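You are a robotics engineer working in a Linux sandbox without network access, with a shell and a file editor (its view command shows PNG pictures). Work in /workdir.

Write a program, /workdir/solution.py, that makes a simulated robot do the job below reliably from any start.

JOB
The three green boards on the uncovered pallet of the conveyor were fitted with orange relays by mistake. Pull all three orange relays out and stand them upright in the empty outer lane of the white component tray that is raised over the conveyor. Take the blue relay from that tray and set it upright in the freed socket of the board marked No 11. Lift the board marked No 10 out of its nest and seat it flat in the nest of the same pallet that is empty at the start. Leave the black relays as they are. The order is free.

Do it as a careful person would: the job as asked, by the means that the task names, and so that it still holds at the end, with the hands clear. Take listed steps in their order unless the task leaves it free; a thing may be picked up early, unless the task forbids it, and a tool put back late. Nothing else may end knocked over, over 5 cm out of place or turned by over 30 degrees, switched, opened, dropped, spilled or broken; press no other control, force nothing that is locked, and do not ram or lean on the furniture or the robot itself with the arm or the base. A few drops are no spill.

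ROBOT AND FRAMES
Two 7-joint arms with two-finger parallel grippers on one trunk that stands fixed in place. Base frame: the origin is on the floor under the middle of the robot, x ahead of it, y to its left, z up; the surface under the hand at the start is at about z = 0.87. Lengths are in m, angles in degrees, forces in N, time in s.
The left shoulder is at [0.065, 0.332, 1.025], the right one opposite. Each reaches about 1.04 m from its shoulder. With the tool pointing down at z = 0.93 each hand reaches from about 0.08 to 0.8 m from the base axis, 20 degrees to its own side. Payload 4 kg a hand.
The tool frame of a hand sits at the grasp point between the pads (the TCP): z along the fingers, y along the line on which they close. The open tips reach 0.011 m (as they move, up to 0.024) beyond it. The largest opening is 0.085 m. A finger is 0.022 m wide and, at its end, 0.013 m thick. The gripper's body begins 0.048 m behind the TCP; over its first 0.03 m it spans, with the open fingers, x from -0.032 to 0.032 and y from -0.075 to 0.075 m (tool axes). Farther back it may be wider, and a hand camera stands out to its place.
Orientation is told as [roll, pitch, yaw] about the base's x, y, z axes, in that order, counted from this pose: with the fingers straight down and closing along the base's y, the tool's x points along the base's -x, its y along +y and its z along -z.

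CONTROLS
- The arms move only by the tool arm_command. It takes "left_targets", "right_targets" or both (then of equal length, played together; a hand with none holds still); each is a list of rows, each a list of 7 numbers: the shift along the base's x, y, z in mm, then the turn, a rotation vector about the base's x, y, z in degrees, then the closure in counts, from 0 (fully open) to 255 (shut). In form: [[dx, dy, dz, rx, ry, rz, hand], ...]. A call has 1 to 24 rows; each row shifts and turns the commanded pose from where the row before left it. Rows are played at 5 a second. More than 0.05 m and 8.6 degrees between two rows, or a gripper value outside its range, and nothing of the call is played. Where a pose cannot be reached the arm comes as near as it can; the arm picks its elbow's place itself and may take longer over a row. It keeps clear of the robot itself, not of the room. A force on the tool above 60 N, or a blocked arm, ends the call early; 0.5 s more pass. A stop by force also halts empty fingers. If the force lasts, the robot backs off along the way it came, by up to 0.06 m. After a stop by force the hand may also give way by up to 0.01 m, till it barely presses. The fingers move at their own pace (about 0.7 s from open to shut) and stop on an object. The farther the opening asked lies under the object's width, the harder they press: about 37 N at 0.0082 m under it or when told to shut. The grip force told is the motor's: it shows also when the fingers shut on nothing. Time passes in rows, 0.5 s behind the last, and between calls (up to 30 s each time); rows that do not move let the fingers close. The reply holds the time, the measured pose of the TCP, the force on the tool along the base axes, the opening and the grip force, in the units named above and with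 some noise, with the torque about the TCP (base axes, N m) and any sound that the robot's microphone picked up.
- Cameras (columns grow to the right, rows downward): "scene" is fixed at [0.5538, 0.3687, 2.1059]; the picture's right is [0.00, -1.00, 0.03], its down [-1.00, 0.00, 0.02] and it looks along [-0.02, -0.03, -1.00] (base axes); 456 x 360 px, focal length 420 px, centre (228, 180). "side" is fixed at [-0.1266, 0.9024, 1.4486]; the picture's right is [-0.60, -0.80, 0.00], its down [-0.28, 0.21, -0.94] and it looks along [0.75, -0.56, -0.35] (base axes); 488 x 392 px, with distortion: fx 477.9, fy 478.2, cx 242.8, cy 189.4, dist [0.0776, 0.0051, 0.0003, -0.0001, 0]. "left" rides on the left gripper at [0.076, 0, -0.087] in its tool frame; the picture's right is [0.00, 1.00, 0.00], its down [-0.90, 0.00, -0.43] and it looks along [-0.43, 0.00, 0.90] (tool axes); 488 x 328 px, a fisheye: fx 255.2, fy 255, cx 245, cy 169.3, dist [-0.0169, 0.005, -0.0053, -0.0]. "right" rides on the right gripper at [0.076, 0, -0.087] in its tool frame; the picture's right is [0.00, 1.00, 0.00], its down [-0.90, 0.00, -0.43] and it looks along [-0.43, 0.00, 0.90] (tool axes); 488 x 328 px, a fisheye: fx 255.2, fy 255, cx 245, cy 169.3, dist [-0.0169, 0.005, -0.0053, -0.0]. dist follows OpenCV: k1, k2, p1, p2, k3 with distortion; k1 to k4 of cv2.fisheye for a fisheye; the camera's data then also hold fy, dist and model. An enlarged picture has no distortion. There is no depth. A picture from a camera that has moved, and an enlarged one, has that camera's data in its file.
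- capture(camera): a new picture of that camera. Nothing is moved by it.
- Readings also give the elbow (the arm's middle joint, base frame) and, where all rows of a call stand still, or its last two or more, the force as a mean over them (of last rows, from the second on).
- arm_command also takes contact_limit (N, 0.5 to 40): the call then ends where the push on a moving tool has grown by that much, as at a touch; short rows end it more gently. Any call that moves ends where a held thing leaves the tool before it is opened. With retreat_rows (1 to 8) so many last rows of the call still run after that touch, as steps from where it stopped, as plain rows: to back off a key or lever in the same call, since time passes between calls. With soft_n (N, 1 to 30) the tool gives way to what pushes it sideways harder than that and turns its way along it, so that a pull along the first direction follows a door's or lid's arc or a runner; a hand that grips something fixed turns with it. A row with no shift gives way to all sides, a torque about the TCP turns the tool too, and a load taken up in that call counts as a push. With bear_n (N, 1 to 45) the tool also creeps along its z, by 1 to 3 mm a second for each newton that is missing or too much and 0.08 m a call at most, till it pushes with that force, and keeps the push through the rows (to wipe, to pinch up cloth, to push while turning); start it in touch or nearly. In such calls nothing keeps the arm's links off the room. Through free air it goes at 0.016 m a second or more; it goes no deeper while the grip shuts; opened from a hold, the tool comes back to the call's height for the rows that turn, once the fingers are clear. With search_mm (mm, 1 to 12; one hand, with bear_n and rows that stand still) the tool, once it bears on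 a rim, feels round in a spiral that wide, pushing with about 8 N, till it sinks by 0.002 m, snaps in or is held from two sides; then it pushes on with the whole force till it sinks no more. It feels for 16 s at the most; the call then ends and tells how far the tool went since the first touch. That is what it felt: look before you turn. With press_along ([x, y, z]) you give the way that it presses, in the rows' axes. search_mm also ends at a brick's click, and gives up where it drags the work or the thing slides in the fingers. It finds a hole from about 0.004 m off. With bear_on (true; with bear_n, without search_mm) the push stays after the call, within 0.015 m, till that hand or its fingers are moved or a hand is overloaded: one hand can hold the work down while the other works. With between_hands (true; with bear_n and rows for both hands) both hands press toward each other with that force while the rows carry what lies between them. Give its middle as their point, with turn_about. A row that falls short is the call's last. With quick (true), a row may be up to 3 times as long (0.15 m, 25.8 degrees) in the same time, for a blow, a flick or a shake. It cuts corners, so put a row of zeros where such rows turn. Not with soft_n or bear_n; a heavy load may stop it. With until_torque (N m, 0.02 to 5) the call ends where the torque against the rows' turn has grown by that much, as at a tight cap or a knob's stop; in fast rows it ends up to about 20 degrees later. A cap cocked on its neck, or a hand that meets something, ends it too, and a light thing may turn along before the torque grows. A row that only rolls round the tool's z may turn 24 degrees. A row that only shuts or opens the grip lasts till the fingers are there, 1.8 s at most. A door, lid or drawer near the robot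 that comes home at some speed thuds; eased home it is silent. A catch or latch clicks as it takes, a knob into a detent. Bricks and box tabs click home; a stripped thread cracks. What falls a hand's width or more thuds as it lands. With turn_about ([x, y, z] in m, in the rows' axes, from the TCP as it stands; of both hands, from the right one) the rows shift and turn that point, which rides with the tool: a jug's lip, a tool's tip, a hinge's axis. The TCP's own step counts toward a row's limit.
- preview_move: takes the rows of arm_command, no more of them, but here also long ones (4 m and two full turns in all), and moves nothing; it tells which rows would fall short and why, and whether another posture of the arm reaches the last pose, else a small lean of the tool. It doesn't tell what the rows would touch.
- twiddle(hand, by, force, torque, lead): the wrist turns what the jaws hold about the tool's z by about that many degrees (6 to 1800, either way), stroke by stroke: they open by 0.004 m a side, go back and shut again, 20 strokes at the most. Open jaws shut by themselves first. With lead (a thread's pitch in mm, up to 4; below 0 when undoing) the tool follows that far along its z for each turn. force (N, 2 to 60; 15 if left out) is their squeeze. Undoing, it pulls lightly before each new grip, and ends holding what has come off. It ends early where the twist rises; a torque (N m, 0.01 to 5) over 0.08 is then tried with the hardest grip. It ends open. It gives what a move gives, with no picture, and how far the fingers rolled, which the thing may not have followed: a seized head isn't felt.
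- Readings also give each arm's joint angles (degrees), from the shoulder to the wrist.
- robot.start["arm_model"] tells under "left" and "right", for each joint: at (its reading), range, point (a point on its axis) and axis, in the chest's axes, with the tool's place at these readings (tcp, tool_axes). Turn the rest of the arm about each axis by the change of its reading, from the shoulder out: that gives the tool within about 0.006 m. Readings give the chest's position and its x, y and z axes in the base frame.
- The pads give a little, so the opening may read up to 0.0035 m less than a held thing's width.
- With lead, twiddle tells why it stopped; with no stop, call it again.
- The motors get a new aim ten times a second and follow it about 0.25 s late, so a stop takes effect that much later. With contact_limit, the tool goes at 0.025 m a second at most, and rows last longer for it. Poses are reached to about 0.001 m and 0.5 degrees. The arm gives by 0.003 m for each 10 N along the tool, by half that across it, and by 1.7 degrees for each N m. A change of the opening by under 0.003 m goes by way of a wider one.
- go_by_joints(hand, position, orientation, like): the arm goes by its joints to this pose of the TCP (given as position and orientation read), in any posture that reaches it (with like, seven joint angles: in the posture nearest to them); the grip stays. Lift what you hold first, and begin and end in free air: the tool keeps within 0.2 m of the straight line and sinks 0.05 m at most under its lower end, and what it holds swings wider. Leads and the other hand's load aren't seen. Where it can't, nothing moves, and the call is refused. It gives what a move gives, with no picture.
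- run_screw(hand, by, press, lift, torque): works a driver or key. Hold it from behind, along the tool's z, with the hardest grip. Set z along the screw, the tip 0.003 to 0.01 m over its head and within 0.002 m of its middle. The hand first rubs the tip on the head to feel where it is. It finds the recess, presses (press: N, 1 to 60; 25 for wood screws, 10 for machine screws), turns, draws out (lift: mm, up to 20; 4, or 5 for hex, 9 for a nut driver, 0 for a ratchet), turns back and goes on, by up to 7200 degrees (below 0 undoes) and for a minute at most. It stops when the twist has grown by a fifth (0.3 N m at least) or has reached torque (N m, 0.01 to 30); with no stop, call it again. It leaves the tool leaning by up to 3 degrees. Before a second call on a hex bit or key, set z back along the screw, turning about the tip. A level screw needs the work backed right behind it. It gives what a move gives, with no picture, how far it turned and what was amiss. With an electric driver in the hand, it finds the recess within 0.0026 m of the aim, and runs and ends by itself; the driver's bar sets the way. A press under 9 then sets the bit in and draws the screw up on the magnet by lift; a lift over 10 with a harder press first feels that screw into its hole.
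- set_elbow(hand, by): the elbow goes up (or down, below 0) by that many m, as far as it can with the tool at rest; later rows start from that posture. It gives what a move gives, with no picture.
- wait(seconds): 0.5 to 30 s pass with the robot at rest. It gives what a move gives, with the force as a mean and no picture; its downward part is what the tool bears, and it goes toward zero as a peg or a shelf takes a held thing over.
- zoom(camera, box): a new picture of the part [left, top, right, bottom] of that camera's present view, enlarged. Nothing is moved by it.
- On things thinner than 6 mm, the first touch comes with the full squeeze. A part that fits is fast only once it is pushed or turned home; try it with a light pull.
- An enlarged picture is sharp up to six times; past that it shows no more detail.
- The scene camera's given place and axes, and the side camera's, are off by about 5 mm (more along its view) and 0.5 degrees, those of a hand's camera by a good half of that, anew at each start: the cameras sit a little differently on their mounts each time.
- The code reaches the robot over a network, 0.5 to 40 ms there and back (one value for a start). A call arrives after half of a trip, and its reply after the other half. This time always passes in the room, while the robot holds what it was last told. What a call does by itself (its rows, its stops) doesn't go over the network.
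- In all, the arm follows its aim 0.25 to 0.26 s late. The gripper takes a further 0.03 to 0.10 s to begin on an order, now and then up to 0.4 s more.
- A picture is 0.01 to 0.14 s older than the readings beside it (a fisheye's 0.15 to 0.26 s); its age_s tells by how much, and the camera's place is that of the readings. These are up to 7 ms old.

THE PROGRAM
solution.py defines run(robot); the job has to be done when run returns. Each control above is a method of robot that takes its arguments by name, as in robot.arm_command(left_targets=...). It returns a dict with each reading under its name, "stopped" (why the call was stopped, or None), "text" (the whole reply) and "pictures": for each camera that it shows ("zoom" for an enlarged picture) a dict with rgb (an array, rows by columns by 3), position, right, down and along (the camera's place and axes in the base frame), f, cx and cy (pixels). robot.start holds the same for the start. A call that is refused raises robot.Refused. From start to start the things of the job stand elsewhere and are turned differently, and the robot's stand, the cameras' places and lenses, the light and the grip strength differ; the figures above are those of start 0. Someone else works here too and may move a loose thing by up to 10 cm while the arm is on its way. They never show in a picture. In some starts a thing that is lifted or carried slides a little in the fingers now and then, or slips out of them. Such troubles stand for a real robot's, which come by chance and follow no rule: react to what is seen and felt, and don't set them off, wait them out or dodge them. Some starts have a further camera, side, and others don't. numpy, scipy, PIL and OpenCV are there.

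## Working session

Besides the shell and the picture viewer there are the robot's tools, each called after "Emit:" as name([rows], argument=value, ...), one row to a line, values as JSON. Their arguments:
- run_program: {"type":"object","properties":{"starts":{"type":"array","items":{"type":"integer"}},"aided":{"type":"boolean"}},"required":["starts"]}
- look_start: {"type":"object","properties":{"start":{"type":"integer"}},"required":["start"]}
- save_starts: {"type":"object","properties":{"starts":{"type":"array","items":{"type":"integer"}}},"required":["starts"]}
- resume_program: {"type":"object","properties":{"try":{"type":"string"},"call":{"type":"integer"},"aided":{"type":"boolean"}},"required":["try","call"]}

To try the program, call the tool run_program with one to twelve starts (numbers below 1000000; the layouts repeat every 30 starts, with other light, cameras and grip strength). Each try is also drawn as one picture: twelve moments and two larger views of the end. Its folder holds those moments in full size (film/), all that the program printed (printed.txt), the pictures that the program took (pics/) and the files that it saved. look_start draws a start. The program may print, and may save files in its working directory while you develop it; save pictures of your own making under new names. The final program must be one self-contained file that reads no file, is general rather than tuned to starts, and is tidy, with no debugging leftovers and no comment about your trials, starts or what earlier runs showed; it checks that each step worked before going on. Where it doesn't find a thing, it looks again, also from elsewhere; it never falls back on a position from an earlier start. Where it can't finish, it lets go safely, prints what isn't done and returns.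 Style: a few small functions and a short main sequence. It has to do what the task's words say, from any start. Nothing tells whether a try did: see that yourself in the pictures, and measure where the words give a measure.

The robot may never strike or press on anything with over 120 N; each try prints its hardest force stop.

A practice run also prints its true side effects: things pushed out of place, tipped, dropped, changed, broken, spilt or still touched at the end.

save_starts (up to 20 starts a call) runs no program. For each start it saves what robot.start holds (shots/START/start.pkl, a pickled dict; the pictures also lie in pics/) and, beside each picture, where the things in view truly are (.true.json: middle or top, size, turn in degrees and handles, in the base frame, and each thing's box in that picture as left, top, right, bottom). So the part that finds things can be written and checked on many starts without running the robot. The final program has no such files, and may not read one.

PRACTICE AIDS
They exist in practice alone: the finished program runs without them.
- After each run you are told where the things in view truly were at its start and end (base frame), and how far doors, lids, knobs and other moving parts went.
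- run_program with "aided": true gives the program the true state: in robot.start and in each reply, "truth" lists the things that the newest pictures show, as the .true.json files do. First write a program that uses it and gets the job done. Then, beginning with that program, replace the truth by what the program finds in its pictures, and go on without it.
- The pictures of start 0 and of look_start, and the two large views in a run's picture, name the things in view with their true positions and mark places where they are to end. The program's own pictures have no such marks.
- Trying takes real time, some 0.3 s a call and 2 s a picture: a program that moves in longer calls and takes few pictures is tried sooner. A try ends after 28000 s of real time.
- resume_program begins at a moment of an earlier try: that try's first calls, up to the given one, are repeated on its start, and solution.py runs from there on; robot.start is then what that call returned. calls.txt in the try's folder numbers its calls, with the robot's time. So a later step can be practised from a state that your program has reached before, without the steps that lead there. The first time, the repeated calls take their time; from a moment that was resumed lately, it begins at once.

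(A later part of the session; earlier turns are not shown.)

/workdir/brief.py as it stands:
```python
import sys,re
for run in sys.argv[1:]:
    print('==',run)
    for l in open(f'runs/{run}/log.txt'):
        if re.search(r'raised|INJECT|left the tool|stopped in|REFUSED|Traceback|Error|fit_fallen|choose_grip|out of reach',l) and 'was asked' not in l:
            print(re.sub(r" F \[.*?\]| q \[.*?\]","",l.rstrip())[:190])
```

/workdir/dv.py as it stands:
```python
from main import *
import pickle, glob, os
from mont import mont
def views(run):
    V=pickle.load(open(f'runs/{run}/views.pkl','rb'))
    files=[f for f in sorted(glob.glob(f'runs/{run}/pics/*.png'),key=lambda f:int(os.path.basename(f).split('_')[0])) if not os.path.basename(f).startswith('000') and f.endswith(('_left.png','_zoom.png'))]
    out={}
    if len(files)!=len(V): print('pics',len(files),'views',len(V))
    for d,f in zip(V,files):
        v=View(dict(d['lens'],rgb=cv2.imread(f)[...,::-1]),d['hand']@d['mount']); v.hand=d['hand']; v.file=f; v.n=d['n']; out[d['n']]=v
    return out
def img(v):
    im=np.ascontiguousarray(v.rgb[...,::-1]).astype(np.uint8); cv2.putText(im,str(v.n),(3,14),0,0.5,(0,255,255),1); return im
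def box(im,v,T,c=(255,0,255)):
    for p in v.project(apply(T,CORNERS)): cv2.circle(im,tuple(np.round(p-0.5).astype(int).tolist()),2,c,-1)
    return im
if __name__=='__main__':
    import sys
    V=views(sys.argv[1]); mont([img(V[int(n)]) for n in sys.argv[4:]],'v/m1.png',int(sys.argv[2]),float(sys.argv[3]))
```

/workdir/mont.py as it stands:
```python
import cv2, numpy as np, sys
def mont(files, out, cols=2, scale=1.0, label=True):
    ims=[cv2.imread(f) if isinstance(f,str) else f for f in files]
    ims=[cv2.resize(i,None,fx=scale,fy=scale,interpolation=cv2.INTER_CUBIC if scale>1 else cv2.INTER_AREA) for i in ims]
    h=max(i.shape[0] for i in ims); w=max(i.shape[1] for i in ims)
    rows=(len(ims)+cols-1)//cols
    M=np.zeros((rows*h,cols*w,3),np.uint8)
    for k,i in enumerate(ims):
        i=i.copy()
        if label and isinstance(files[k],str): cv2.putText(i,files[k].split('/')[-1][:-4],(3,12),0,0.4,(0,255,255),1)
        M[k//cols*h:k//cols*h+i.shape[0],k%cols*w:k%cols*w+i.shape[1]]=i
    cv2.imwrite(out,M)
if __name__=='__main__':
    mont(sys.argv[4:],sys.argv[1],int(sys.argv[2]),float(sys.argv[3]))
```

Emit:
run_program(starts=[0,2,3,4], aided=true)

```text
start 0: the program ran to its end; ended at 273 s after 242 calls; force stops 0; side effects: none; picture: runs/015_start0/film.png
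truly, at the start (base frame, m): relay middle [0.524, 0.3, 0.948], turned -90.0 degrees; third lane of the cell component tray top [0.631, 0.635, 1.064], turned -90.0 degrees; relay middle [0.674, 0.3, 0.948], turned -90.0 degrees; relay middle [0.524, 0.113, 0.948], turned -90.0 degrees; relay middle [0.551, 0.747, 1.079], turned -90.0 degrees; relay socket of board No 11 top [0.674, 0.3, 0.933], turned -90.0 degrees; circuit board middle [0.522, 0.061, 0.941], turned -90.0 degrees; back right nest of pallet 3 top [0.672, 0.061, 0.931], turned -90.0 degrees; main switch middle [0.295, -0.335, 0.79], turned to 90.0 degrees (shut 0.0, open 90.0); emergency stop cover middle [0.291, 0.244, 0.903], turned to -0.0 degrees (shut 0.0, open 135.0); conveyor direction switch middle [0.292, 0.323, 0.885], turned to 0.0 degrees (shut -45.0, open 45.0); conveyor emergency stop middle [0.292, 0.244, 0.897], slid to 0.0 (shut 0.0, open 0.007); conveyor key switch middle [0.292, 0.287, 0.885], turned to 0.0 degrees (shut 0.0, open 90.0); conveyor start button middle [0.292, 0.36, 0.875], slid to -0.0 (shut 0.0, open 0.004); conveyor stop button middle [0.292, 0.398, 0.875], slid to -0.0 (shut 0.0, open 0.004); circuit board middle [0.522, 0.248, 0.941], turned -90.0 degrees
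truly, at the end (base frame, m): relay middle [0.531, 0.634, 1.079], turned -90.0 degrees; third lane of the cell component tray top [0.631, 0.635, 1.064], turned -90.0 degrees; relay middle [0.671, 0.633, 1.079], turned -90.0 degrees; relay middle [0.601, 0.633, 1.079], turned -90.0 degrees; relay middle [0.675, 0.3, 0.948], turned -90.0 degrees; relay socket of board No 11 top [0.674, 0.3, 0.933], turned -90.0 degrees; circuit board middle [0.674, 0.061, 0.941], turned -90.0 degrees; back right nest of pallet 3 top [0.673, 0.061, 0.931], turned -90.0 degrees; circuit board middle [0.522, 0.248, 0.941], turned -90.0 degrees; board pallet middle [0.597, 0.162, 0.945], turned -90.0 degrees; circuit board middle [0.673, 0.248, 0.941], turned -90.0 degrees; main switch middle [0.295, -0.335, 0.79], turned to 90.0 degrees (shut 0.0, open 90.0); emergency stop cover middle [0.291, 0.244, 0.903], turned to -0.0 degrees (shut 0.0, open 135.0); conveyor emergency stop middle [0.292, 0.244, 0.897], slid to 0.0 (shut 0.0, open 0.007); conveyor key switch middle [0.292, 0.287, 0.885], turned to 0.0 degrees (shut 0.0, open 90.0); conveyor direction switch middle [0.292, 0.323, 0.885], turned to 0.0 degrees (shut -45.0, open 45.0)
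truly, parts that move: main switch turns from 0 (shut) to 90 (open) degrees: 90 at the start, 90 to 90 on the way, 90 at the end; emergency stop cover turns from 0 (shut) to 135 (open) degrees: -0 at the start, -0 to -0 on the way, -0 at the end; conveyor direction switch turns from -45 (shut) to 45 (open) degrees: 0 at the start, 0 to 0 on the way, 0 at the end; conveyor emergency stop slides from 0 (shut) to 7 (open) mm: 0 at the start, 0 to 0 on the way, 0 at the end; conveyor key switch turns from 0 (shut) to 90 (open) degrees: 0 at the start, 0 to 0 on the way, 0 at the end; conveyor start button slides from 0 (shut) to 4 (open) mm: -0 at the start, -0 to -0 on the way, -0 at the end; conveyor stop button slides from 0 (shut) to 4 (open) mm: -0 at the start, -0 to -0 on the way, -0 at the end

start 2: the program ran to its end; ended at 263 s after 228 calls; force stops 0; side effects: none; picture: runs/015_start2/film.png
truly, at the start (base frame, m): relay middle [0.474, 0.3, 0.948], turned -90.0 degrees; third lane of the cell component tray top [0.581, 0.601, 1.064], turned -90.0 degrees; relay middle [0.624, 0.3, 0.948], turned -90.0 degrees; relay middle [0.474, 0.113, 0.948], turned -90.0 degrees; relay middle [0.501, 0.713, 1.079], turned -90.0 degrees; relay socket of board No 11 top [0.624, 0.3, 0.933], turned -90.0 degrees; circuit board middle [0.472, 0.061, 0.941], turned -90.0 degrees; back right nest of pallet 3 top [0.622, 0.061, 0.931], turned -90.0 degrees; main switch middle [0.245, -0.335, 0.79], turned to 90.0 degrees (shut 0.0, open 90.0); relay middle [0.451, 0.776, 1.079], turned -91.0 degrees; conveyor stop button middle [0.242, 0.398, 0.875], slid to -0.0 (shut 0.0, open 0.004); circuit board middle [0.472, 0.602, 0.941], turned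 -90.0 degrees; conveyor start button middle [0.242, 0.36, 0.875], slid to -0.0 (shut 0.0, open 0.004); conveyor direction switch middle [0.242, 0.323, 0.885], turned to 0.0 degrees (shut -45.0, open 45.0); cell component tray middle [0.581, 0.693, 1.071], turned -90.0 degrees; relay middle [0.502, 0.776, 1.079], turned -90.0 degrees
truly, at the end (base frame, m): relay middle [0.474, 0.599, 1.079], turned -90.0 degrees; third lane of the cell component tray top [0.581, 0.601, 1.064], turned -90.0 degrees; relay middle [0.615, 0.598, 1.079], turned -90.0 degrees; relay middle [0.545, 0.599, 1.079], turned -90.0 degrees; relay middle [0.625, 0.3, 0.948], turned -90.0 degrees; relay socket of board No 11 top [0.625, 0.3, 0.933], turned -90.0 degrees; circuit board middle [0.622, 0.062, 0.941], turned -90.0 degrees; back right nest of pallet 3 top [0.623, 0.061, 0.931], turned -90.0 degrees; circuit board middle [0.472, 0.248, 0.941], turned -90.0 degrees; board pallet middle [0.548, 0.162, 0.945], turned -90.0 degrees; circuit board middle [0.623, 0.248, 0.941], turned -90.0 degrees; main switch middle [0.245, -0.335, 0.79], turned to 90.0 degrees (shut 0.0, open 90.0); emergency stop cover middle [0.241, 0.244, 0.903], turned to -0.0 degrees (shut 0.0, open 135.0); conveyor emergency stop middle [0.242, 0.244, 0.897], slid to 0.0 (shut 0.0, open 0.007); conveyor key switch middle [0.242, 0.287, 0.885], turned to 0.0 degrees (shut 0.0, open 90.0); conveyor direction switch middle [0.242, 0.323, 0.885], turned to 0.0 degrees (shut -45.0, open 45.0)
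truly, parts that move: main switch turns from 0 (shut) to 90 (open) degrees: 90 at the start, 90 to 90 on the way, 90 at the end; conveyor stop button slides from 0 (shut) to 4 (open) mm: -0 at the start, -0 to -0 on the way, -0 at the end; conveyor start button slides from 0 (shut) to 4 (open) mm: -0 at the start, -0 to -0 on the way, -0 at the end; conveyor direction switch turns from -45 (shut) to 45 (open) degrees: 0 at the start, 0 to 0 on the way, 0 at the end; emergency stop cover turns from 0 (shut) to 135 (open) degrees: -0 at the start, -0 to -0 on the way, -0 at the end; conveyor emergency stop slides from 0 (shut) to 7 (open) mm: 0 at the start, 0 to 0 on the way, 0 at the end; conveyor key switch turns from 0 (shut) to 90 (open) degrees: 0 at the start, 0 to 0 on the way, 0 at the end

start 3: the program ran to its end; ended at 386 s after 331 calls; force stops 0; side effects: stock relay tipped; stock relay was dropped, not set down; picture: runs/015_start3/film.png
truly, at the start (base frame, m): relay middle [0.524, 0.35, 0.948], turned -90.0 degrees; third lane of the cell component tray top [0.631, 0.679, 1.064], turned -90.0 degrees; relay middle [0.674, 0.35, 0.948], turned -90.0 degrees; relay middle [0.524, 0.163, 0.948], turned -90.0 degrees; relay middle [0.551, 0.791, 1.079], turned -90.0 degrees; relay socket of board No 11 top [0.674, 0.35, 0.933], turned -90.0 degrees; circuit board middle [0.522, 0.111, 0.941], turned -90.0 degrees; back right nest of pallet 3 top [0.672, 0.111, 0.931], turned -90.0 degrees; emergency stop cover middle [0.291, 0.294, 0.903], turned to -0.0 degrees (shut 0.0, open 135.0); main switch middle [0.295, -0.285, 0.79], turned to 90.0 degrees (shut 0.0, open 90.0); conveyor emergency stop middle [0.292, 0.294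, 0.897], slid to 0.0 (shut 0.0, open 0.007); conveyor key switch middle [0.292, 0.337, 0.885], turned to 0.0 degrees (shut 0.0, open 90.0); conveyor direction switch middle [0.292, 0.373, 0.885], turned to 0.0 degrees (shut -45.0, open 45.0); circuit board middle [0.522, 0.298, 0.941], turned -90.0 degrees; conveyor start button middle [0.292, 0.41, 0.875], slid to -0.0 (shut 0.0, open 0.004); conveyor stop button middle [0.292, 0.448, 0.875], slid to -0.0 (shut 0.0, open 0.004)
truly, at the end (base frame, m): relay middle [0.601, 0.677, 1.079], turned -90.0 degrees; third lane of the cell component tray top [0.631, 0.679, 1.064], turned -90.0 degrees; relay middle [0.692, 0.696, 0.826], turned 95.0 degrees; relay middle [0.671, 0.677, 1.079], turned -90.0 degrees; relay middle [0.674, 0.349, 0.948], turned -90.0 degrees; relay socket of board No 11 top [0.674, 0.349, 0.933], turned -90.0 degrees; circuit board middle [0.672, 0.112, 0.941], turned -90.0 degrees; back right nest of pallet 3 top [0.672, 0.111, 0.931], turned -90.0 degrees; circuit board middle [0.523, 0.299, 0.941], turned -90.0 degrees; board pallet middle [0.597, 0.212, 0.945], turned -90.0 degrees; circuit board middle [0.672, 0.297, 0.941], turned -90.0 degrees; main switch middle [0.295, -0.285, 0.79], turned to 90.0 degrees (shut 0.0, open 90.0); emergency stop cover middle [0.291, 0.294, 0.903], turned to -0.0 degrees (shut 0.0, open 135.0); conveyor emergency stop middle [0.292, 0.294, 0.897], slid to 0.0 (shut 0.0, open 0.007); conveyor key switch middle [0.292, 0.337, 0.885], turned to 0.0 degrees (shut 0.0, open 90.0); conveyor direction switch middle [0.292, 0.373, 0.885], turned to 0.0 degrees (shut -45.0, open 45.0)
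truly, parts that move: emergency stop cover turns from 0 (shut) to 135 (open) degrees: -0 at the start, -0 to -0 on the way, -0 at the end; main switch turns from 0 (shut) to 90 (open) degrees: 90 at the start, 90 to 90 on the way, 90 at the end; conveyor emergency stop slides from 0 (shut) to 7 (open) mm: 0 at the start, 0 to 0 on the way, 0 at the end; conveyor key switch turns from 0 (shut) to 90 (open) degrees: 0 at the start, 0 to 0 on the way, 0 at the end; conveyor direction switch turns from -45 (shut) to 45 (open) degrees: 0 at the start, 0 to 0 on the way, 0 at the end; conveyor start button slides from 0 (shut) to 4 (open) mm: -0 at the start, -0 to -0 on the way, -0 at the end; conveyor stop button slides from 0 (shut) to 4 (open) mm: -0 at the start, -0 to -0 on the way, -0 at the end
Setback: stopped in row 12 (left hand): the held thing left the tool; the commanded pose is now the measured one
Setback: stopped in row 7 (left hand): the held thing left the tool; the commanded pose is now the measured one
Not done: place an orange relay

start 4: the program ran to its end; ended at 575 s after 484 calls; force stops 0; side effects: none; picture: runs/015_start4/film.png
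truly, at the start (base frame, m): relay middle [0.524, 0.3, 0.948], turned -90.0 degrees; third lane of the cell component tray top [0.631, 0.601, 1.064], turned -90.0 degrees; relay middle [0.674, 0.3, 0.948], turned -90.0 degrees; relay middle [0.524, 0.113, 0.948], turned -90.0 degrees; relay middle [0.551, 0.713, 1.079], turned -90.0 degrees; relay socket of board No 11 top [0.674, 0.3, 0.933], turned -90.0 degrees; circuit board middle [0.522, 0.061, 0.941], turned -90.0 degrees; back right nest of pallet 3 top [0.672, 0.061, 0.931], turned -90.0 degrees; main switch middle [0.295, -0.335, 0.79], turned to 90.0 degrees (shut 0.0, open 90.0); emergency stop cover middle [0.291, 0.244, 0.903], turned to -0.0 degrees (shut 0.0, open 135.0); conveyor emergency stop middle [0.292, 0.244, 0.897], slid to 0.0 (shut 0.0, open 0.007); conveyor key switch middle [0.292, 0.287, 0.885], turned to 0.0 degrees (shut 0.0, open 90.0); conveyor direction switch middle [0.292, 0.323, 0.885], turned to 0.0 degrees (shut -45.0, open 45.0); conveyor start button middle [0.292, 0.36, 0.875], slid to -0.0 (shut 0.0, open 0.004); conveyor stop button middle [0.292, 0.398, 0.875], slid to -0.0 (shut 0.0, open 0.004); circuit board middle [0.522, 0.248, 0.941], turned -90.0 degrees
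truly, at the end (base frame, m): relay middle [0.529, 0.593, 1.079], turned 92.0 degrees; third lane of the cell component tray top [0.631, 0.601, 1.064], turned -90.0 degrees; relay middle [0.669, 0.598, 1.079], turned 92.0 degrees; relay middle [0.598, 0.596, 1.079], turned -88.0 degrees; relay middle [0.676, 0.299, 0.948], turned -90.0 degrees; relay socket of board No 11 top [0.676, 0.299, 0.933], turned -90.0 degrees; circuit board middle [0.673, 0.061, 0.941], turned -90.0 degrees; back right nest of pallet 3 top [0.673, 0.061, 0.931], turned -90.0 degrees; circuit board middle [0.523, 0.248, 0.941], turned -90.0 degrees; board pallet middle [0.598, 0.162, 0.945], turned -90.0 degrees; circuit board middle [0.674, 0.247, 0.941], turned -90.0 degrees; main switch middle [0.295, -0.335, 0.79], turned to 90.0 degrees (shut 0.0, open 90.0); emergency stop cover middle [0.291, 0.244, 0.903], turned to -0.0 degrees (shut 0.0, open 135.0); conveyor emergency stop middle [0.292, 0.244, 0.897], slid to 0.0 (shut 0.0, open 0.007); conveyor key switch middle [0.292, 0.287, 0.885], turned to 0.0 degrees (shut 0.0, open 90.0); conveyor direction switch middle [0.292, 0.323, 0.885], turned to 0.0 degrees (shut -45.0, open 45.0)
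truly, parts that move: main switch turns from 0 (shut) to 90 (open) degrees: 90 at the start, 90 to 90 on the way, 90 at the end; emergency stop cover turns from 0 (shut) to 135 (open) degrees: -0 at the start, -0 to -0 on the way, -0 at the end; conveyor emergency stop slides from 0 (shut) to 7 (open) mm: 0 at the start, 0 to 0 on the way, 0 at the end; conveyor key switch turns from 0 (shut) to 90 (open) degrees: 0 at the start, 0 to 0 on the way, 0 at the end; conveyor direction switch turns from -45 (shut) to 45 (open) degrees: 0 at the start, 0 to 0 on the way, 0 at the end; conveyor start button slides from 0 (shut) to 4 (open) mm: -0 at the start, -0 to -0 on the way, -0 at the end; conveyor stop button slides from 0 (shut) to 4 (open) mm: -0 at the start, -0 to -0 on the way, -0 at the end
Setback: stopped in row 8 (left hand): the held thing left the tool; the commanded pose is now the measured one
Setback: stopped in row 7 (left hand): the held thing left the tool; the commanded pose is now the measured one
Setback: the fingers touched something on the way down
Setback: stopped in row 4 (left hand): the held thing left the tool; the commanded pose is now the measured one
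```

```bash
cd /workdir; python3 brief.py 015_start3 015_start4; for r in 015_start3 015_start4; do echo $r; grep -B7 -A3 "left the tool" runs/$r/log.txt | grep -v "raised\|find_\|share\|is_home\|locate\|fit_up" | sed -E 's/ F \[[^]]*\]//; s/ q \[[^]]*\]//' | cut -c1-170; done
```

```text
== 015_start3
  * choose_grip [] -> [<667.2 349.7 968.4 | r0.2 l30.0 y-0.1>, 1]
60 arm 81.8 [0.6659, 0.4879, 1.1654] [-0.1, 29.8, -179.6] w 0.0 stopped in row 12 (left hand): the held thing left the tool; the commanded pose is now the measured
76 arm 102.3 [0.5916, 0.7888, 1.1911] [-0.1, 30.1, 179.8] w 0.0853  left hand out of reach, approached as far as the arm can: row 5 (row 5: joint 4 at its end (1 is at the shoulder); short b
92 arm 122.1 [0.6748, 0.7088, 1.191] [-0.1, 30.5, 180.0] w 0.0853  left hand out of reach, approached as far as the arm can: row 2 (row 2: joint 4 at its end (1 is at the shoulder); short by
  * choose_grip [] -> [<544.0 791.7 1098.7 | r-0.3 l30.0 y0.1>, 1]
  * choose_grip [] -> [<517.9 163.1 969.1 | r-0.9 l30.0 y0.5>, 1]
  * choose_grip [] -> [<517.4 350.2 969.0 | r-0.7 l30.0 y0.4>, 1]
187 arm 216.8 [0.544, 0.4109, 1.0962] [0.0, 30.2, -179.6] w 0.0001 stopped in row 7 (left hand): the held thing left the tool; the commanded pose is now the measured o
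225 arm 264.7 [0.6307, 0.754, 1.1908] [0.0, 30.1, -180.0] w 0.0852  left hand out of reach, approached as far as the arm can: row 5 (row 5: joint 4 at its end (1 is at the shoulder); short b
  * choose_grip [] -> [<500.5 357.9 974.3 | r1.5 l30.0 y-14.5>, 1]
322 arm 374.4 [0.6331, 0.7475, 1.1939] [-0.3, 29.9, 179.7] w 0.0851  left hand out of reach, approached as far as the arm can: row 5 (row 5: joint 4 at its end (1 is at the shoulder); short 
== 015_start4
  * choose_grip [] -> [<667.5 299.8 967.9 | r-0.2 l30.0 y0.2>, 1]
62 arm 83.6 [0.664, 0.3603, 1.1268] [0.4, 30.1, -179.4] w 0.0001 stopped in row 8 (left hand): the held thing left the tool; the commanded pose is now the measured o
  * fit_fallen [orange] -> <673.9 336.8 951.0 | r89.4 l-0.6 y-1.7>
  * choose_grip [] -> [<673.8 327.8 969.7 | r0.8 l40.0 y87.8>, 0]
104 arm 134.7 [0.6662, 0.2143, 1.0234] [0.0, 9.6, -91.2] w 0.0002 stopped in row 7 (left hand): the held thing left the tool; the commanded pose is now the measured o
  * fit_fallen [orange] -> <674.1 235.3 948.9 | r177.4 l-1.7 y53.6>
  * choose_grip [] -> [<667.2 241.1 967.6 | r-2.3 l40.0 y-35.0>, 0]
  * fit_fallen [orange] -> <656.2 86.9 946.7 | r-90.2 l-0.0 y-179.8>
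  * choose_grip [] -> [<656.2 84.4 968.5 | r0.0 l-10.0 y-89.7>, 0]
  * choose_grip [] -> [<650.7 80.7 966.1 | r0.9 l30.0 y-0.1>, 1]
  * choose_grip [] -> [<543.6 713.2 1098.8 | r0.3 l30.0 y0.0>, 1]
  * choose_grip [] -> [<517.5 112.7 968.1 | r0.4 l30.0 y-0.3>, 1]
  * choose_grip [] -> [<517.5 299.5 968.2 | r1.0 l30.0 y-0.3>, 1]
  * choose_grip [] -> [<518.3 622.2 1099.1 | r0.1 l30.0 y2.3>, 1]
  ! take raised the fingers touched something on the way down
  * choose_grip [] -> [<526.0 615.6 1098.7 | r0.9 l30.0 y92.0>, 0]
419 arm 489.4 [0.5392, 0.0876, 1.022] [-0.3, 29.7, 91.5] w 0.0 stopped in row 4 (left hand): the held thing left the tool; the commanded pose is now the measured o
  * choose_grip [] -> [<546.4 106.8 965.9 | r-0.7 l30.0 y42.8>, 1]
015_start3
  * choose_grip [] -> [<667.2 349.7 968.4 | r0.2 l30.0 y-0.1>, 1]
53 arm 72.0 [0.6657, 0.3479, 1.0068] [0.2, 29.8, -179.8] w 0.0851 
57 arm 76.6 [0.6682, 0.3496, 0.9689] [0.2, 29.8, -179.7] w 0.0464 
      truth 58 [('relay', 675, 350, 948, -90, 0)]
  * take [, <667.2 349.7 968.4 | r0.2 l30.0 y-0.1>, 0.047, 0.032] -> None
59 arm 79.1 [0.6677, 0.3507, 0.9938] [0.2, 29.8, -179.7] w 0.0321 
      truth 59 [('relay', 674, 351, 972, -90, 0)]
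60 arm 81.8 [0.6659, 0.4879, 1.1654] [-0.1, 29.8, -179.6] w 0.0 stopped in row 12 (left hand): the held thing left the tool; the commanded pose is now the measured 
      truth 60 [('relay', 525, 350, 948, -90, 0), ('relay', 692, 696, 826, 95, 90), ('circu', 523, 298, 941, -90, 0)]
62 arm 84.5 [0.6653, 0.4843, 1.205] [0.2, 29.7, -179.6] w 0.0469 
63 arm 88.4 [0.555, 0.1457, 1.0609] [0.2, 29.7, 179.9] w 0.0469 
--
  * choose_grip [] -> [<517.4 350.2 969.0 | r-0.7 l30.0 y0.4>, 1]
180 arm 207.3 [0.5184, 0.3492, 1.0054] [0.7, 30.0, -179.3] w 0.0853 
184 arm 212.2 [0.5176, 0.3523, 0.9695] [0.7, 30.0, -179.3] w 0.0471 
      truth 185 [('relay', 525, 352, 948, -90, 0), ('circu', 523, 299, 941, -90, 0)]
  * take [, <517.4 350.2 969.0 | r-0.7 l30.0 y0.4>, 0.047, 0.032] -> None
186 arm 214.9 [0.5175, 0.3513, 0.9938] [0.7, 30.0, -179.3] w 0.0319 
      truth 186 [('relay', 525, 351, 972, -90, 0)]
187 arm 216.8 [0.544, 0.4109, 1.0962] [0.0, 30.2, -179.6] w 0.0001 stopped in row 7 (left hand): the held thing left the tool; the commanded pose is now the measured o
      truth 187 [('relay', 508, 357, 954, -104, 0)]
189 arm 219.3 [0.543, 0.4086, 1.1361] [0.1, 30.1, -179.7] w 0.0462 
190 arm 221.4 [0.6303, 0.3311, 1.0192] [-0.1, 29.9, 179.8] w 0.0462 
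015_start4
  * choose_grip [] -> [<667.5 299.8 967.9 | r-0.2 l30.0 y0.2>, 1]
53 arm 72.9 [0.6699, 0.2997, 1.008] [0.4, 29.9, -179.5] w 0.0852 
59 arm 79.3 [0.6672, 0.3004, 0.9681] [0.4, 29.8, -179.5] w 0.0467 
      truth 60 [('circu', 673, 248, 941, -90, 0)]
  * take [, <667.5 299.8 967.9 | r-0.2 l30.0 y0.2>, 0.047, 0.032] -> None
61 arm 81.5 [0.6672, 0.3005, 0.9928] [0.4, 29.9, -179.5] w 0.0322 
      truth 61 [('relay', 674, 300, 972, -90, 0), ('circu', 523, 61, 941, -90, 0)]
62 arm 83.6 [0.664, 0.3603, 1.1268] [0.4, 30.1, -179.4] w 0.0001 stopped in row 8 (left hand): the held thing left the tool; the commanded pose is now the measured o
      truth 62 [('relay', 674, 337, 951, 89, 90)]
64 arm 86.1 [0.6642, 0.3593, 1.1638] [0.4, 29.8, -179.5] w 0.0471 
65 arm 89.0 [0.5574, 0.0976, 1.0601] [-0.1, 30.0, 179.8] w 0.0471 
--
  * choose_grip [] -> [<673.8 327.8 969.7 | r0.8 l40.0 y87.8>, 0]
96 arm 124.2 [0.6744, 0.3265, 1.0046] [-0.7, 40.1, -92.3] w 0.0854 
101 arm 129.9 [0.6738, 0.3272, 0.9686] [-0.8, 40.1, -92.4] w 0.0651 
      truth 102 [('relay', 525, 300, 948, -90, 0), ('relay', 674, 337, 952, 55, 90), ('relay', 525, 113, 948, -90, 0), ('circu', 523, 248, 941, -90, 0)]
  * take [, <673.8 327.8 969.7 | r0.8 l40.0 y87.8>, 0.065, 0.050] -> None
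103 arm 132.8 [0.674, 0.3273, 0.9932] [-0.9, 39.9, -92.4] w 0.05 
      truth 103 [('relay', 674, 338, 975, 63, 90)]
104 arm 134.7 [0.6662, 0.2143, 1.0234] [0.0, 9.6, -91.2] w 0.0002 stopped in row 7 (left hand): the held thing left the tool; the commanded pose is now the measured o
      truth 104 [('relay', 674, 236, 949, 144, 177), ('circu', 674, 247, 941, -90, 0)]
106 arm 137.2 [0.666, 0.2152, 1.0631] [0.1, 9.7, -91.2] w 0.0654 
107 arm 140.9 [0.5179, 0.0706, 1.061] [-0.2, 30.2, -180.0] w 0.0654 
--
415 arm 480.1 [0.5258, 0.6159, 1.098] [-0.9, 30.1, -87.8] w 0.0653 
      truth 416 [('relay', 524, 623, 1079, -88, 0)]
  * take [, <526.0 615.6 1098.7 | r0.9 l30.0 y92.0>, 0.065, 0.050] -> None
417 arm 482.9 [0.526, 0.6169, 1.1233] [-0.9, 30.1, -87.8] w 0.05 
      truth 417 [('relay', 525, 623, 1104, -88, 0)]
418 arm 488.2 [0.5453, 0.1337, 1.0452] [-0.3, 30.2, 105.3] w 0.05 
      truth 418 [('relay', 553, 113, 948, 124, 6)]
419 arm 489.4 [0.5392, 0.0876, 1.022] [-0.3, 29.7, 91.5] w 0.0 stopped in row 4 (left hand): the held thing left the tool; the commanded pose is now the measured o
      truth 419 [('relay', 552, 111, 946, 132, 0)]
421 arm 491.8 [0.5378, 0.0878, 1.063] [-0.5, 29.8, 91.5] w 0.0647 
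422 arm 496.8 [0.6302, 0.6129, 1.1546] [0.1, 30.3, -179.8] w 0.0647 
```

```bash
cd /workdir && grep -n -A22 "517.4 299.5\|517.5 299.5 968.2" runs/015_start4/log.txt | grep "truth\|arm\|seat\|held" | sed -E 's/ F \[[^]]*\]//; s/ q \[[^]]*\]//' | cut -c1-170 | sed -n 4,26p
```

```text
299-      truth 309 [('relay', 524, 300, 971, -90, 0)]
300-310 arm 362.3 [0.5212, 0.593, 1.1239] [0.1, 30.5, -177.7] w 0.0323 
301-      truth 310 [('relay', 529, 593, 1104, -88, 1)]
302-      truth 311 [('relay', 669, 598, 1079, 92, 0)]
304-  * fit_held [orange] -> <528.8 592.8 1103.4 | r-0.7 l0.4 y1.7>
305-      truth 313 [('relay', 528, 593, 1089, -88, 0)]
306-314 arm 366.3 [0.5206, 0.5922, 1.0994] [-0.6, 30.1, -177.6] w 0.0323 stopped in row 10 (left hand): the force on the tool changed by as much as was asked; the command
307-      truth 314 [('relay', 528, 593, 1079, -88, 0)]
309-  * fit_held [orange] -> <528.2 592.6 1078.5 | r0.5 l0.0 y2.3>
310-  * seat [, <-3.7 -0.3 -21.1 | r-0.0 l-30.4 y-0.1>, <528.9 592.8 1079.0 | r0.0 l-0.0 y2.0>, , 0.032] -> None
311-318 arm 369.2 [0.5212, 0.5933, 1.1396] [-0.7, 30.1, -177.6] w 0.0468 
312-319 arm 370.5 [0.4896, 0.5779, 1.1539] [-0.1, 30.0, 179.9] w 0.0468 
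318-325 arm 378.4 [0.4653, 0.0469, 1.0468] [-0.2, 19.7, 179.9] w 0.0849 
319-      truth 325 [('circu', 674, 247, 941, -90, 0)]
```

```bash
cd /workdir && sed -n '320,400p' runs/015_start4/log.txt | grep "truth\|still\|is_home\|raised\|share\|locate_relay\|stock" | sed -E 's/ F \[[^]]*\]//; s/ q \[[^]]*\]//' | cut -c1-170 | head -40; grep -h "find_pattern \[view3" runs/015_start*/log.txt | grep 1064 | cut -c1-100
```

```text
  * board_is_home [] -> False
      truth 336 [('circu', 523, 60, 941, -90, 0)]
      truth 337 [('circu', 522, 60, 965, -90, 0)]
      truth 338 [('circu', 673, 61, 965, -90, 0)]
      truth 341 [('circu', 673, 61, 950, -90, 1)]
      truth 343 [('circu', 673, 61, 941, -90, 0)]
    share 1.00 <668.9 597.7 1078.5 | r-0.1 l0.4 y-178.1>
  * is_home [, orange, <668.9 597.7 1078.5 | r-0.1 l0.4 y-178.1>] -> True
  * still_home [orange] -> True
    share 1.00 <675.5 298.8 947.7 | r0.5 l-0.3 y0.3>
  * is_home [, blue, <675.5 298.8 947.7 | r0.5 l-0.3 y0.3>] -> True
  * still_home [blue] -> True
    share 1.00 <597.8 596.1 1078.4 | r0.1 l-0.3 y2.1>
  * is_home [, orange, <597.8 596.1 1078.4 | r0.1 l-0.3 y2.1>] -> True
  * still_home [orange] -> True
      truth 358 [('relay', 525, 623, 1079, -88, 0)]
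      truth 360 [('relay', 676, 299, 948, -90, 0)]
    share 0.33 <530.1 596.2 1089.9 | r5.9 l-15.6 y5.4>
  * still_home [orange] -> False
  * take_stock [] -> None
    share 1.00 <525.3 622.6 1079.0 | r0.1 l-0.7 y2.4>
  * locate_relay [, orange, <526.9 621.7 1079.0 | r0.0 l-0.0 y2.0>] -> <525.3 622.6 1079.0 | r0.1 l-0.7 y2.4>
  * is_home [, orange, <525.3 622.6 1079.0 | r0.1 l-0.7 y2.4>] -> False
  ! take raised the fingers touched something on the way down
    share 1.00 <669.0 597.5 1078.6 | r-0.1 l0.2 y-178.2>
  * is_home [, orange, <669.0 597.5 1078.6 | r-0.1 l0.2 y-178.2>] -> True
  * still_home [orange] -> True
    share 1.00 <676.0 298.9 947.9 | r0.6 l0.5 y0.2>
  * is_home [, blue, <676.0 298.9 947.9 | r0.6 l0.5 y0.2>] -> True
  * still_home [blue] -> True
    share 1.00 <598.0 596.0 1078.6 | r-0.0 l-0.3 y2.1>
  * is_home [, orange, <598.0 596.0 1078.6 | r-0.0 l-0.3 y2.1>] -> True
  * still_home [orange] -> True
  * take_stock [] -> None
    share 1.00 <525.5 622.6 1078.6 | r0.2 l-0.8 y2.4>
  * locate_relay [, orange, <529.4 621.8 1079.0 | r0.0 l-0.0 y2.0>] -> <525.5 622.6 1078.6 | r0.2 l-0.8 y2.4>
  * find_pattern [view34] -> [0.792, <638.5 689.2 1064.0 | r0.0 l-0.0 y0.0>]
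  * find_pattern [view34] -> [0.803, <581.7 654.7 1064.0 | r0.0 l-0.0 y0.0>]
  * find_pattern [view34] -> [0.830, <637.8 732.9 1064.0 | r0.0 l-0.0 y0.0>]
  * find_pattern [view34] -> [0.790, <633.9 652.5 1064.0 | r0.0 l-0.0 y2.0>]
```

```bash
cd /workdir && sed -n '311,350p' runs/015_start4/log.txt | grep -v "find_\|fit_board" | sed -E 's/ q \[[^]]*\]//' | cut -c1-190; python3 dv.py 015_start4 3 0.8 321 323 358
```

```text
318 arm 369.2 [0.5212, 0.5933, 1.1396] [-0.7, 30.1, -177.6] F [-0.2, 0.3, -0.4] w 0.0468 
319 arm 370.5 [0.4896, 0.5779, 1.1539] [-0.1, 30.0, 179.9] F [0.2, -0.3, 0.1] w 0.0468 
    share 1.00 <528.1 592.6 1078.4 | r0.0 l-0.4 y2.4>
  * fit_upright [view324, orange] -> <528.1 592.6 1078.4 | r0.0 l-0.4 y2.4>
  * locate_relay [, orange, <528.9 592.8 1079.0 | r0.0 l-0.0 y2.0>] -> <528.1 592.6 1078.4 | r0.0 l-0.4 y2.4>
  * is_home [, orange, <528.1 592.6 1078.4 | r0.0 l-0.4 y2.4>] -> True
325 arm 378.4 [0.4653, 0.0469, 1.0468] [-0.2, 19.7, 179.9] F [0.5, -0.3, -0.2] w 0.0849 
      truth 325 [('circu', 674, 247, 941, -90, 0)]
  * board_is_home [] -> False
330 arm 381.6 [0.4783, 0.0495, 1.0066] [-0.4, -0.2, 179.9] F [0.5, 0.3, 0.1] w 0.0849 
335 arm 387.5 [0.4792, 0.048, 0.9626] [-0.4, -0.2, 179.9] F [-0.1, 0.6, 0.1] w 0.059 
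      truth 336 [('circu', 523, 60, 941, -90, 0)]
  * take [, <478.6 48.6 962.6 | r0.4 l0.0 y0.0>, 0.059, 0.044] -> None
337 arm 390.5 [0.479, 0.0486, 0.9868] [-0.4, -0.2, 179.9] F [-0.3, -0.7, 0.0] w 0.0434 
      truth 337 [('circu', 522, 60, 965, -90, 0)]
338 arm 392.6 [0.6301, 0.0497, 0.9869] [-0.1, -0.4, 179.9] F [-0.4, 0.3, -1.0] w 0.0434 
      truth 338 [('circu', 673, 61, 965, -90, 0)]
341 arm 394.3 [0.6291, 0.049, 0.9724] [-0.1, -0.5, 179.9] F [0.2, 0.0, -0.9] w 0.0434 
      truth 341 [('circu', 673, 61, 950, -90, 1)]
343 arm 397.8 [0.6295, 0.0494, 0.9629] [-0.3, -0.3, 179.9] F [-0.8, 0.8, 0.3] w 0.0434 stopped in row 11 (left hand): the force on the tool changed by as much as was asked; the commanded 
      truth 343 [('circu', 673, 61, 941, -90, 0)]
  * seat [, <43.0 12.5 -30.0 | r-0.0 l0.1 y0.1>, <672.3 61.6 932.7 | r0.0 l-0.0 y0.0>, , 0.043] -> None
347 arm 400.6 [0.6297, 0.0497, 1.0026] [0.2, -0.5, 179.9] F [0.7, -0.1, -0.8] w 0.0582 
348 arm 405.6 [0.6301, 0.5818, 1.1537] [0.4, 30.1, 180.0] F [0.2, -0.7, 0.3] w 0.0582 
    share 1.00 <668.9 597.7 1078.5 | r-0.1 l0.4 y-178.1>
  * is_home [, orange, <668.9 597.7 1078.5 | r-0.1 l0.4 y-178.1>] -> True
  * still_home [orange] -> True
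352 arm 410.9 [0.6365, 0.2833, 1.0224] [0.2, 29.9, 179.9] F [-0.4, -0.1, 0.6] w 0.0852 
    share 1.00 <675.5 298.8 947.7 | r0.5 l-0.3 y0.3>
  * is_home [, blue, <675.5 298.8 947.7 | r0.5 l-0.3 y0.3>] -> True
  * still_home [blue] -> True
355 arm 415.2 [0.5582, 0.5812, 1.1524] [0.2, 29.9, 180.0] F [-0.8, 0.0, 1.0] w 0.0852 
    share 1.00 <597.8 596.1 1078.4 | r0.1 l-0.3 y2.1>
  * is_home [, orange, <597.8 596.1 1078.4 | r0.1 l-0.3 y2.1>] -> True
  * still_home [orange] -> TrueTraceback (most recent call last):
  File "/workdir/dv.py", line 19, in <module>
    V=views(sys.argv[1]); mont([img(V[int(n)]) for n in sys.argv[4:]],'v/m1.png',int(sys.argv[2]),float(sys.argv[3]))
                                    ~^^^^^^^^
KeyError: 321
```

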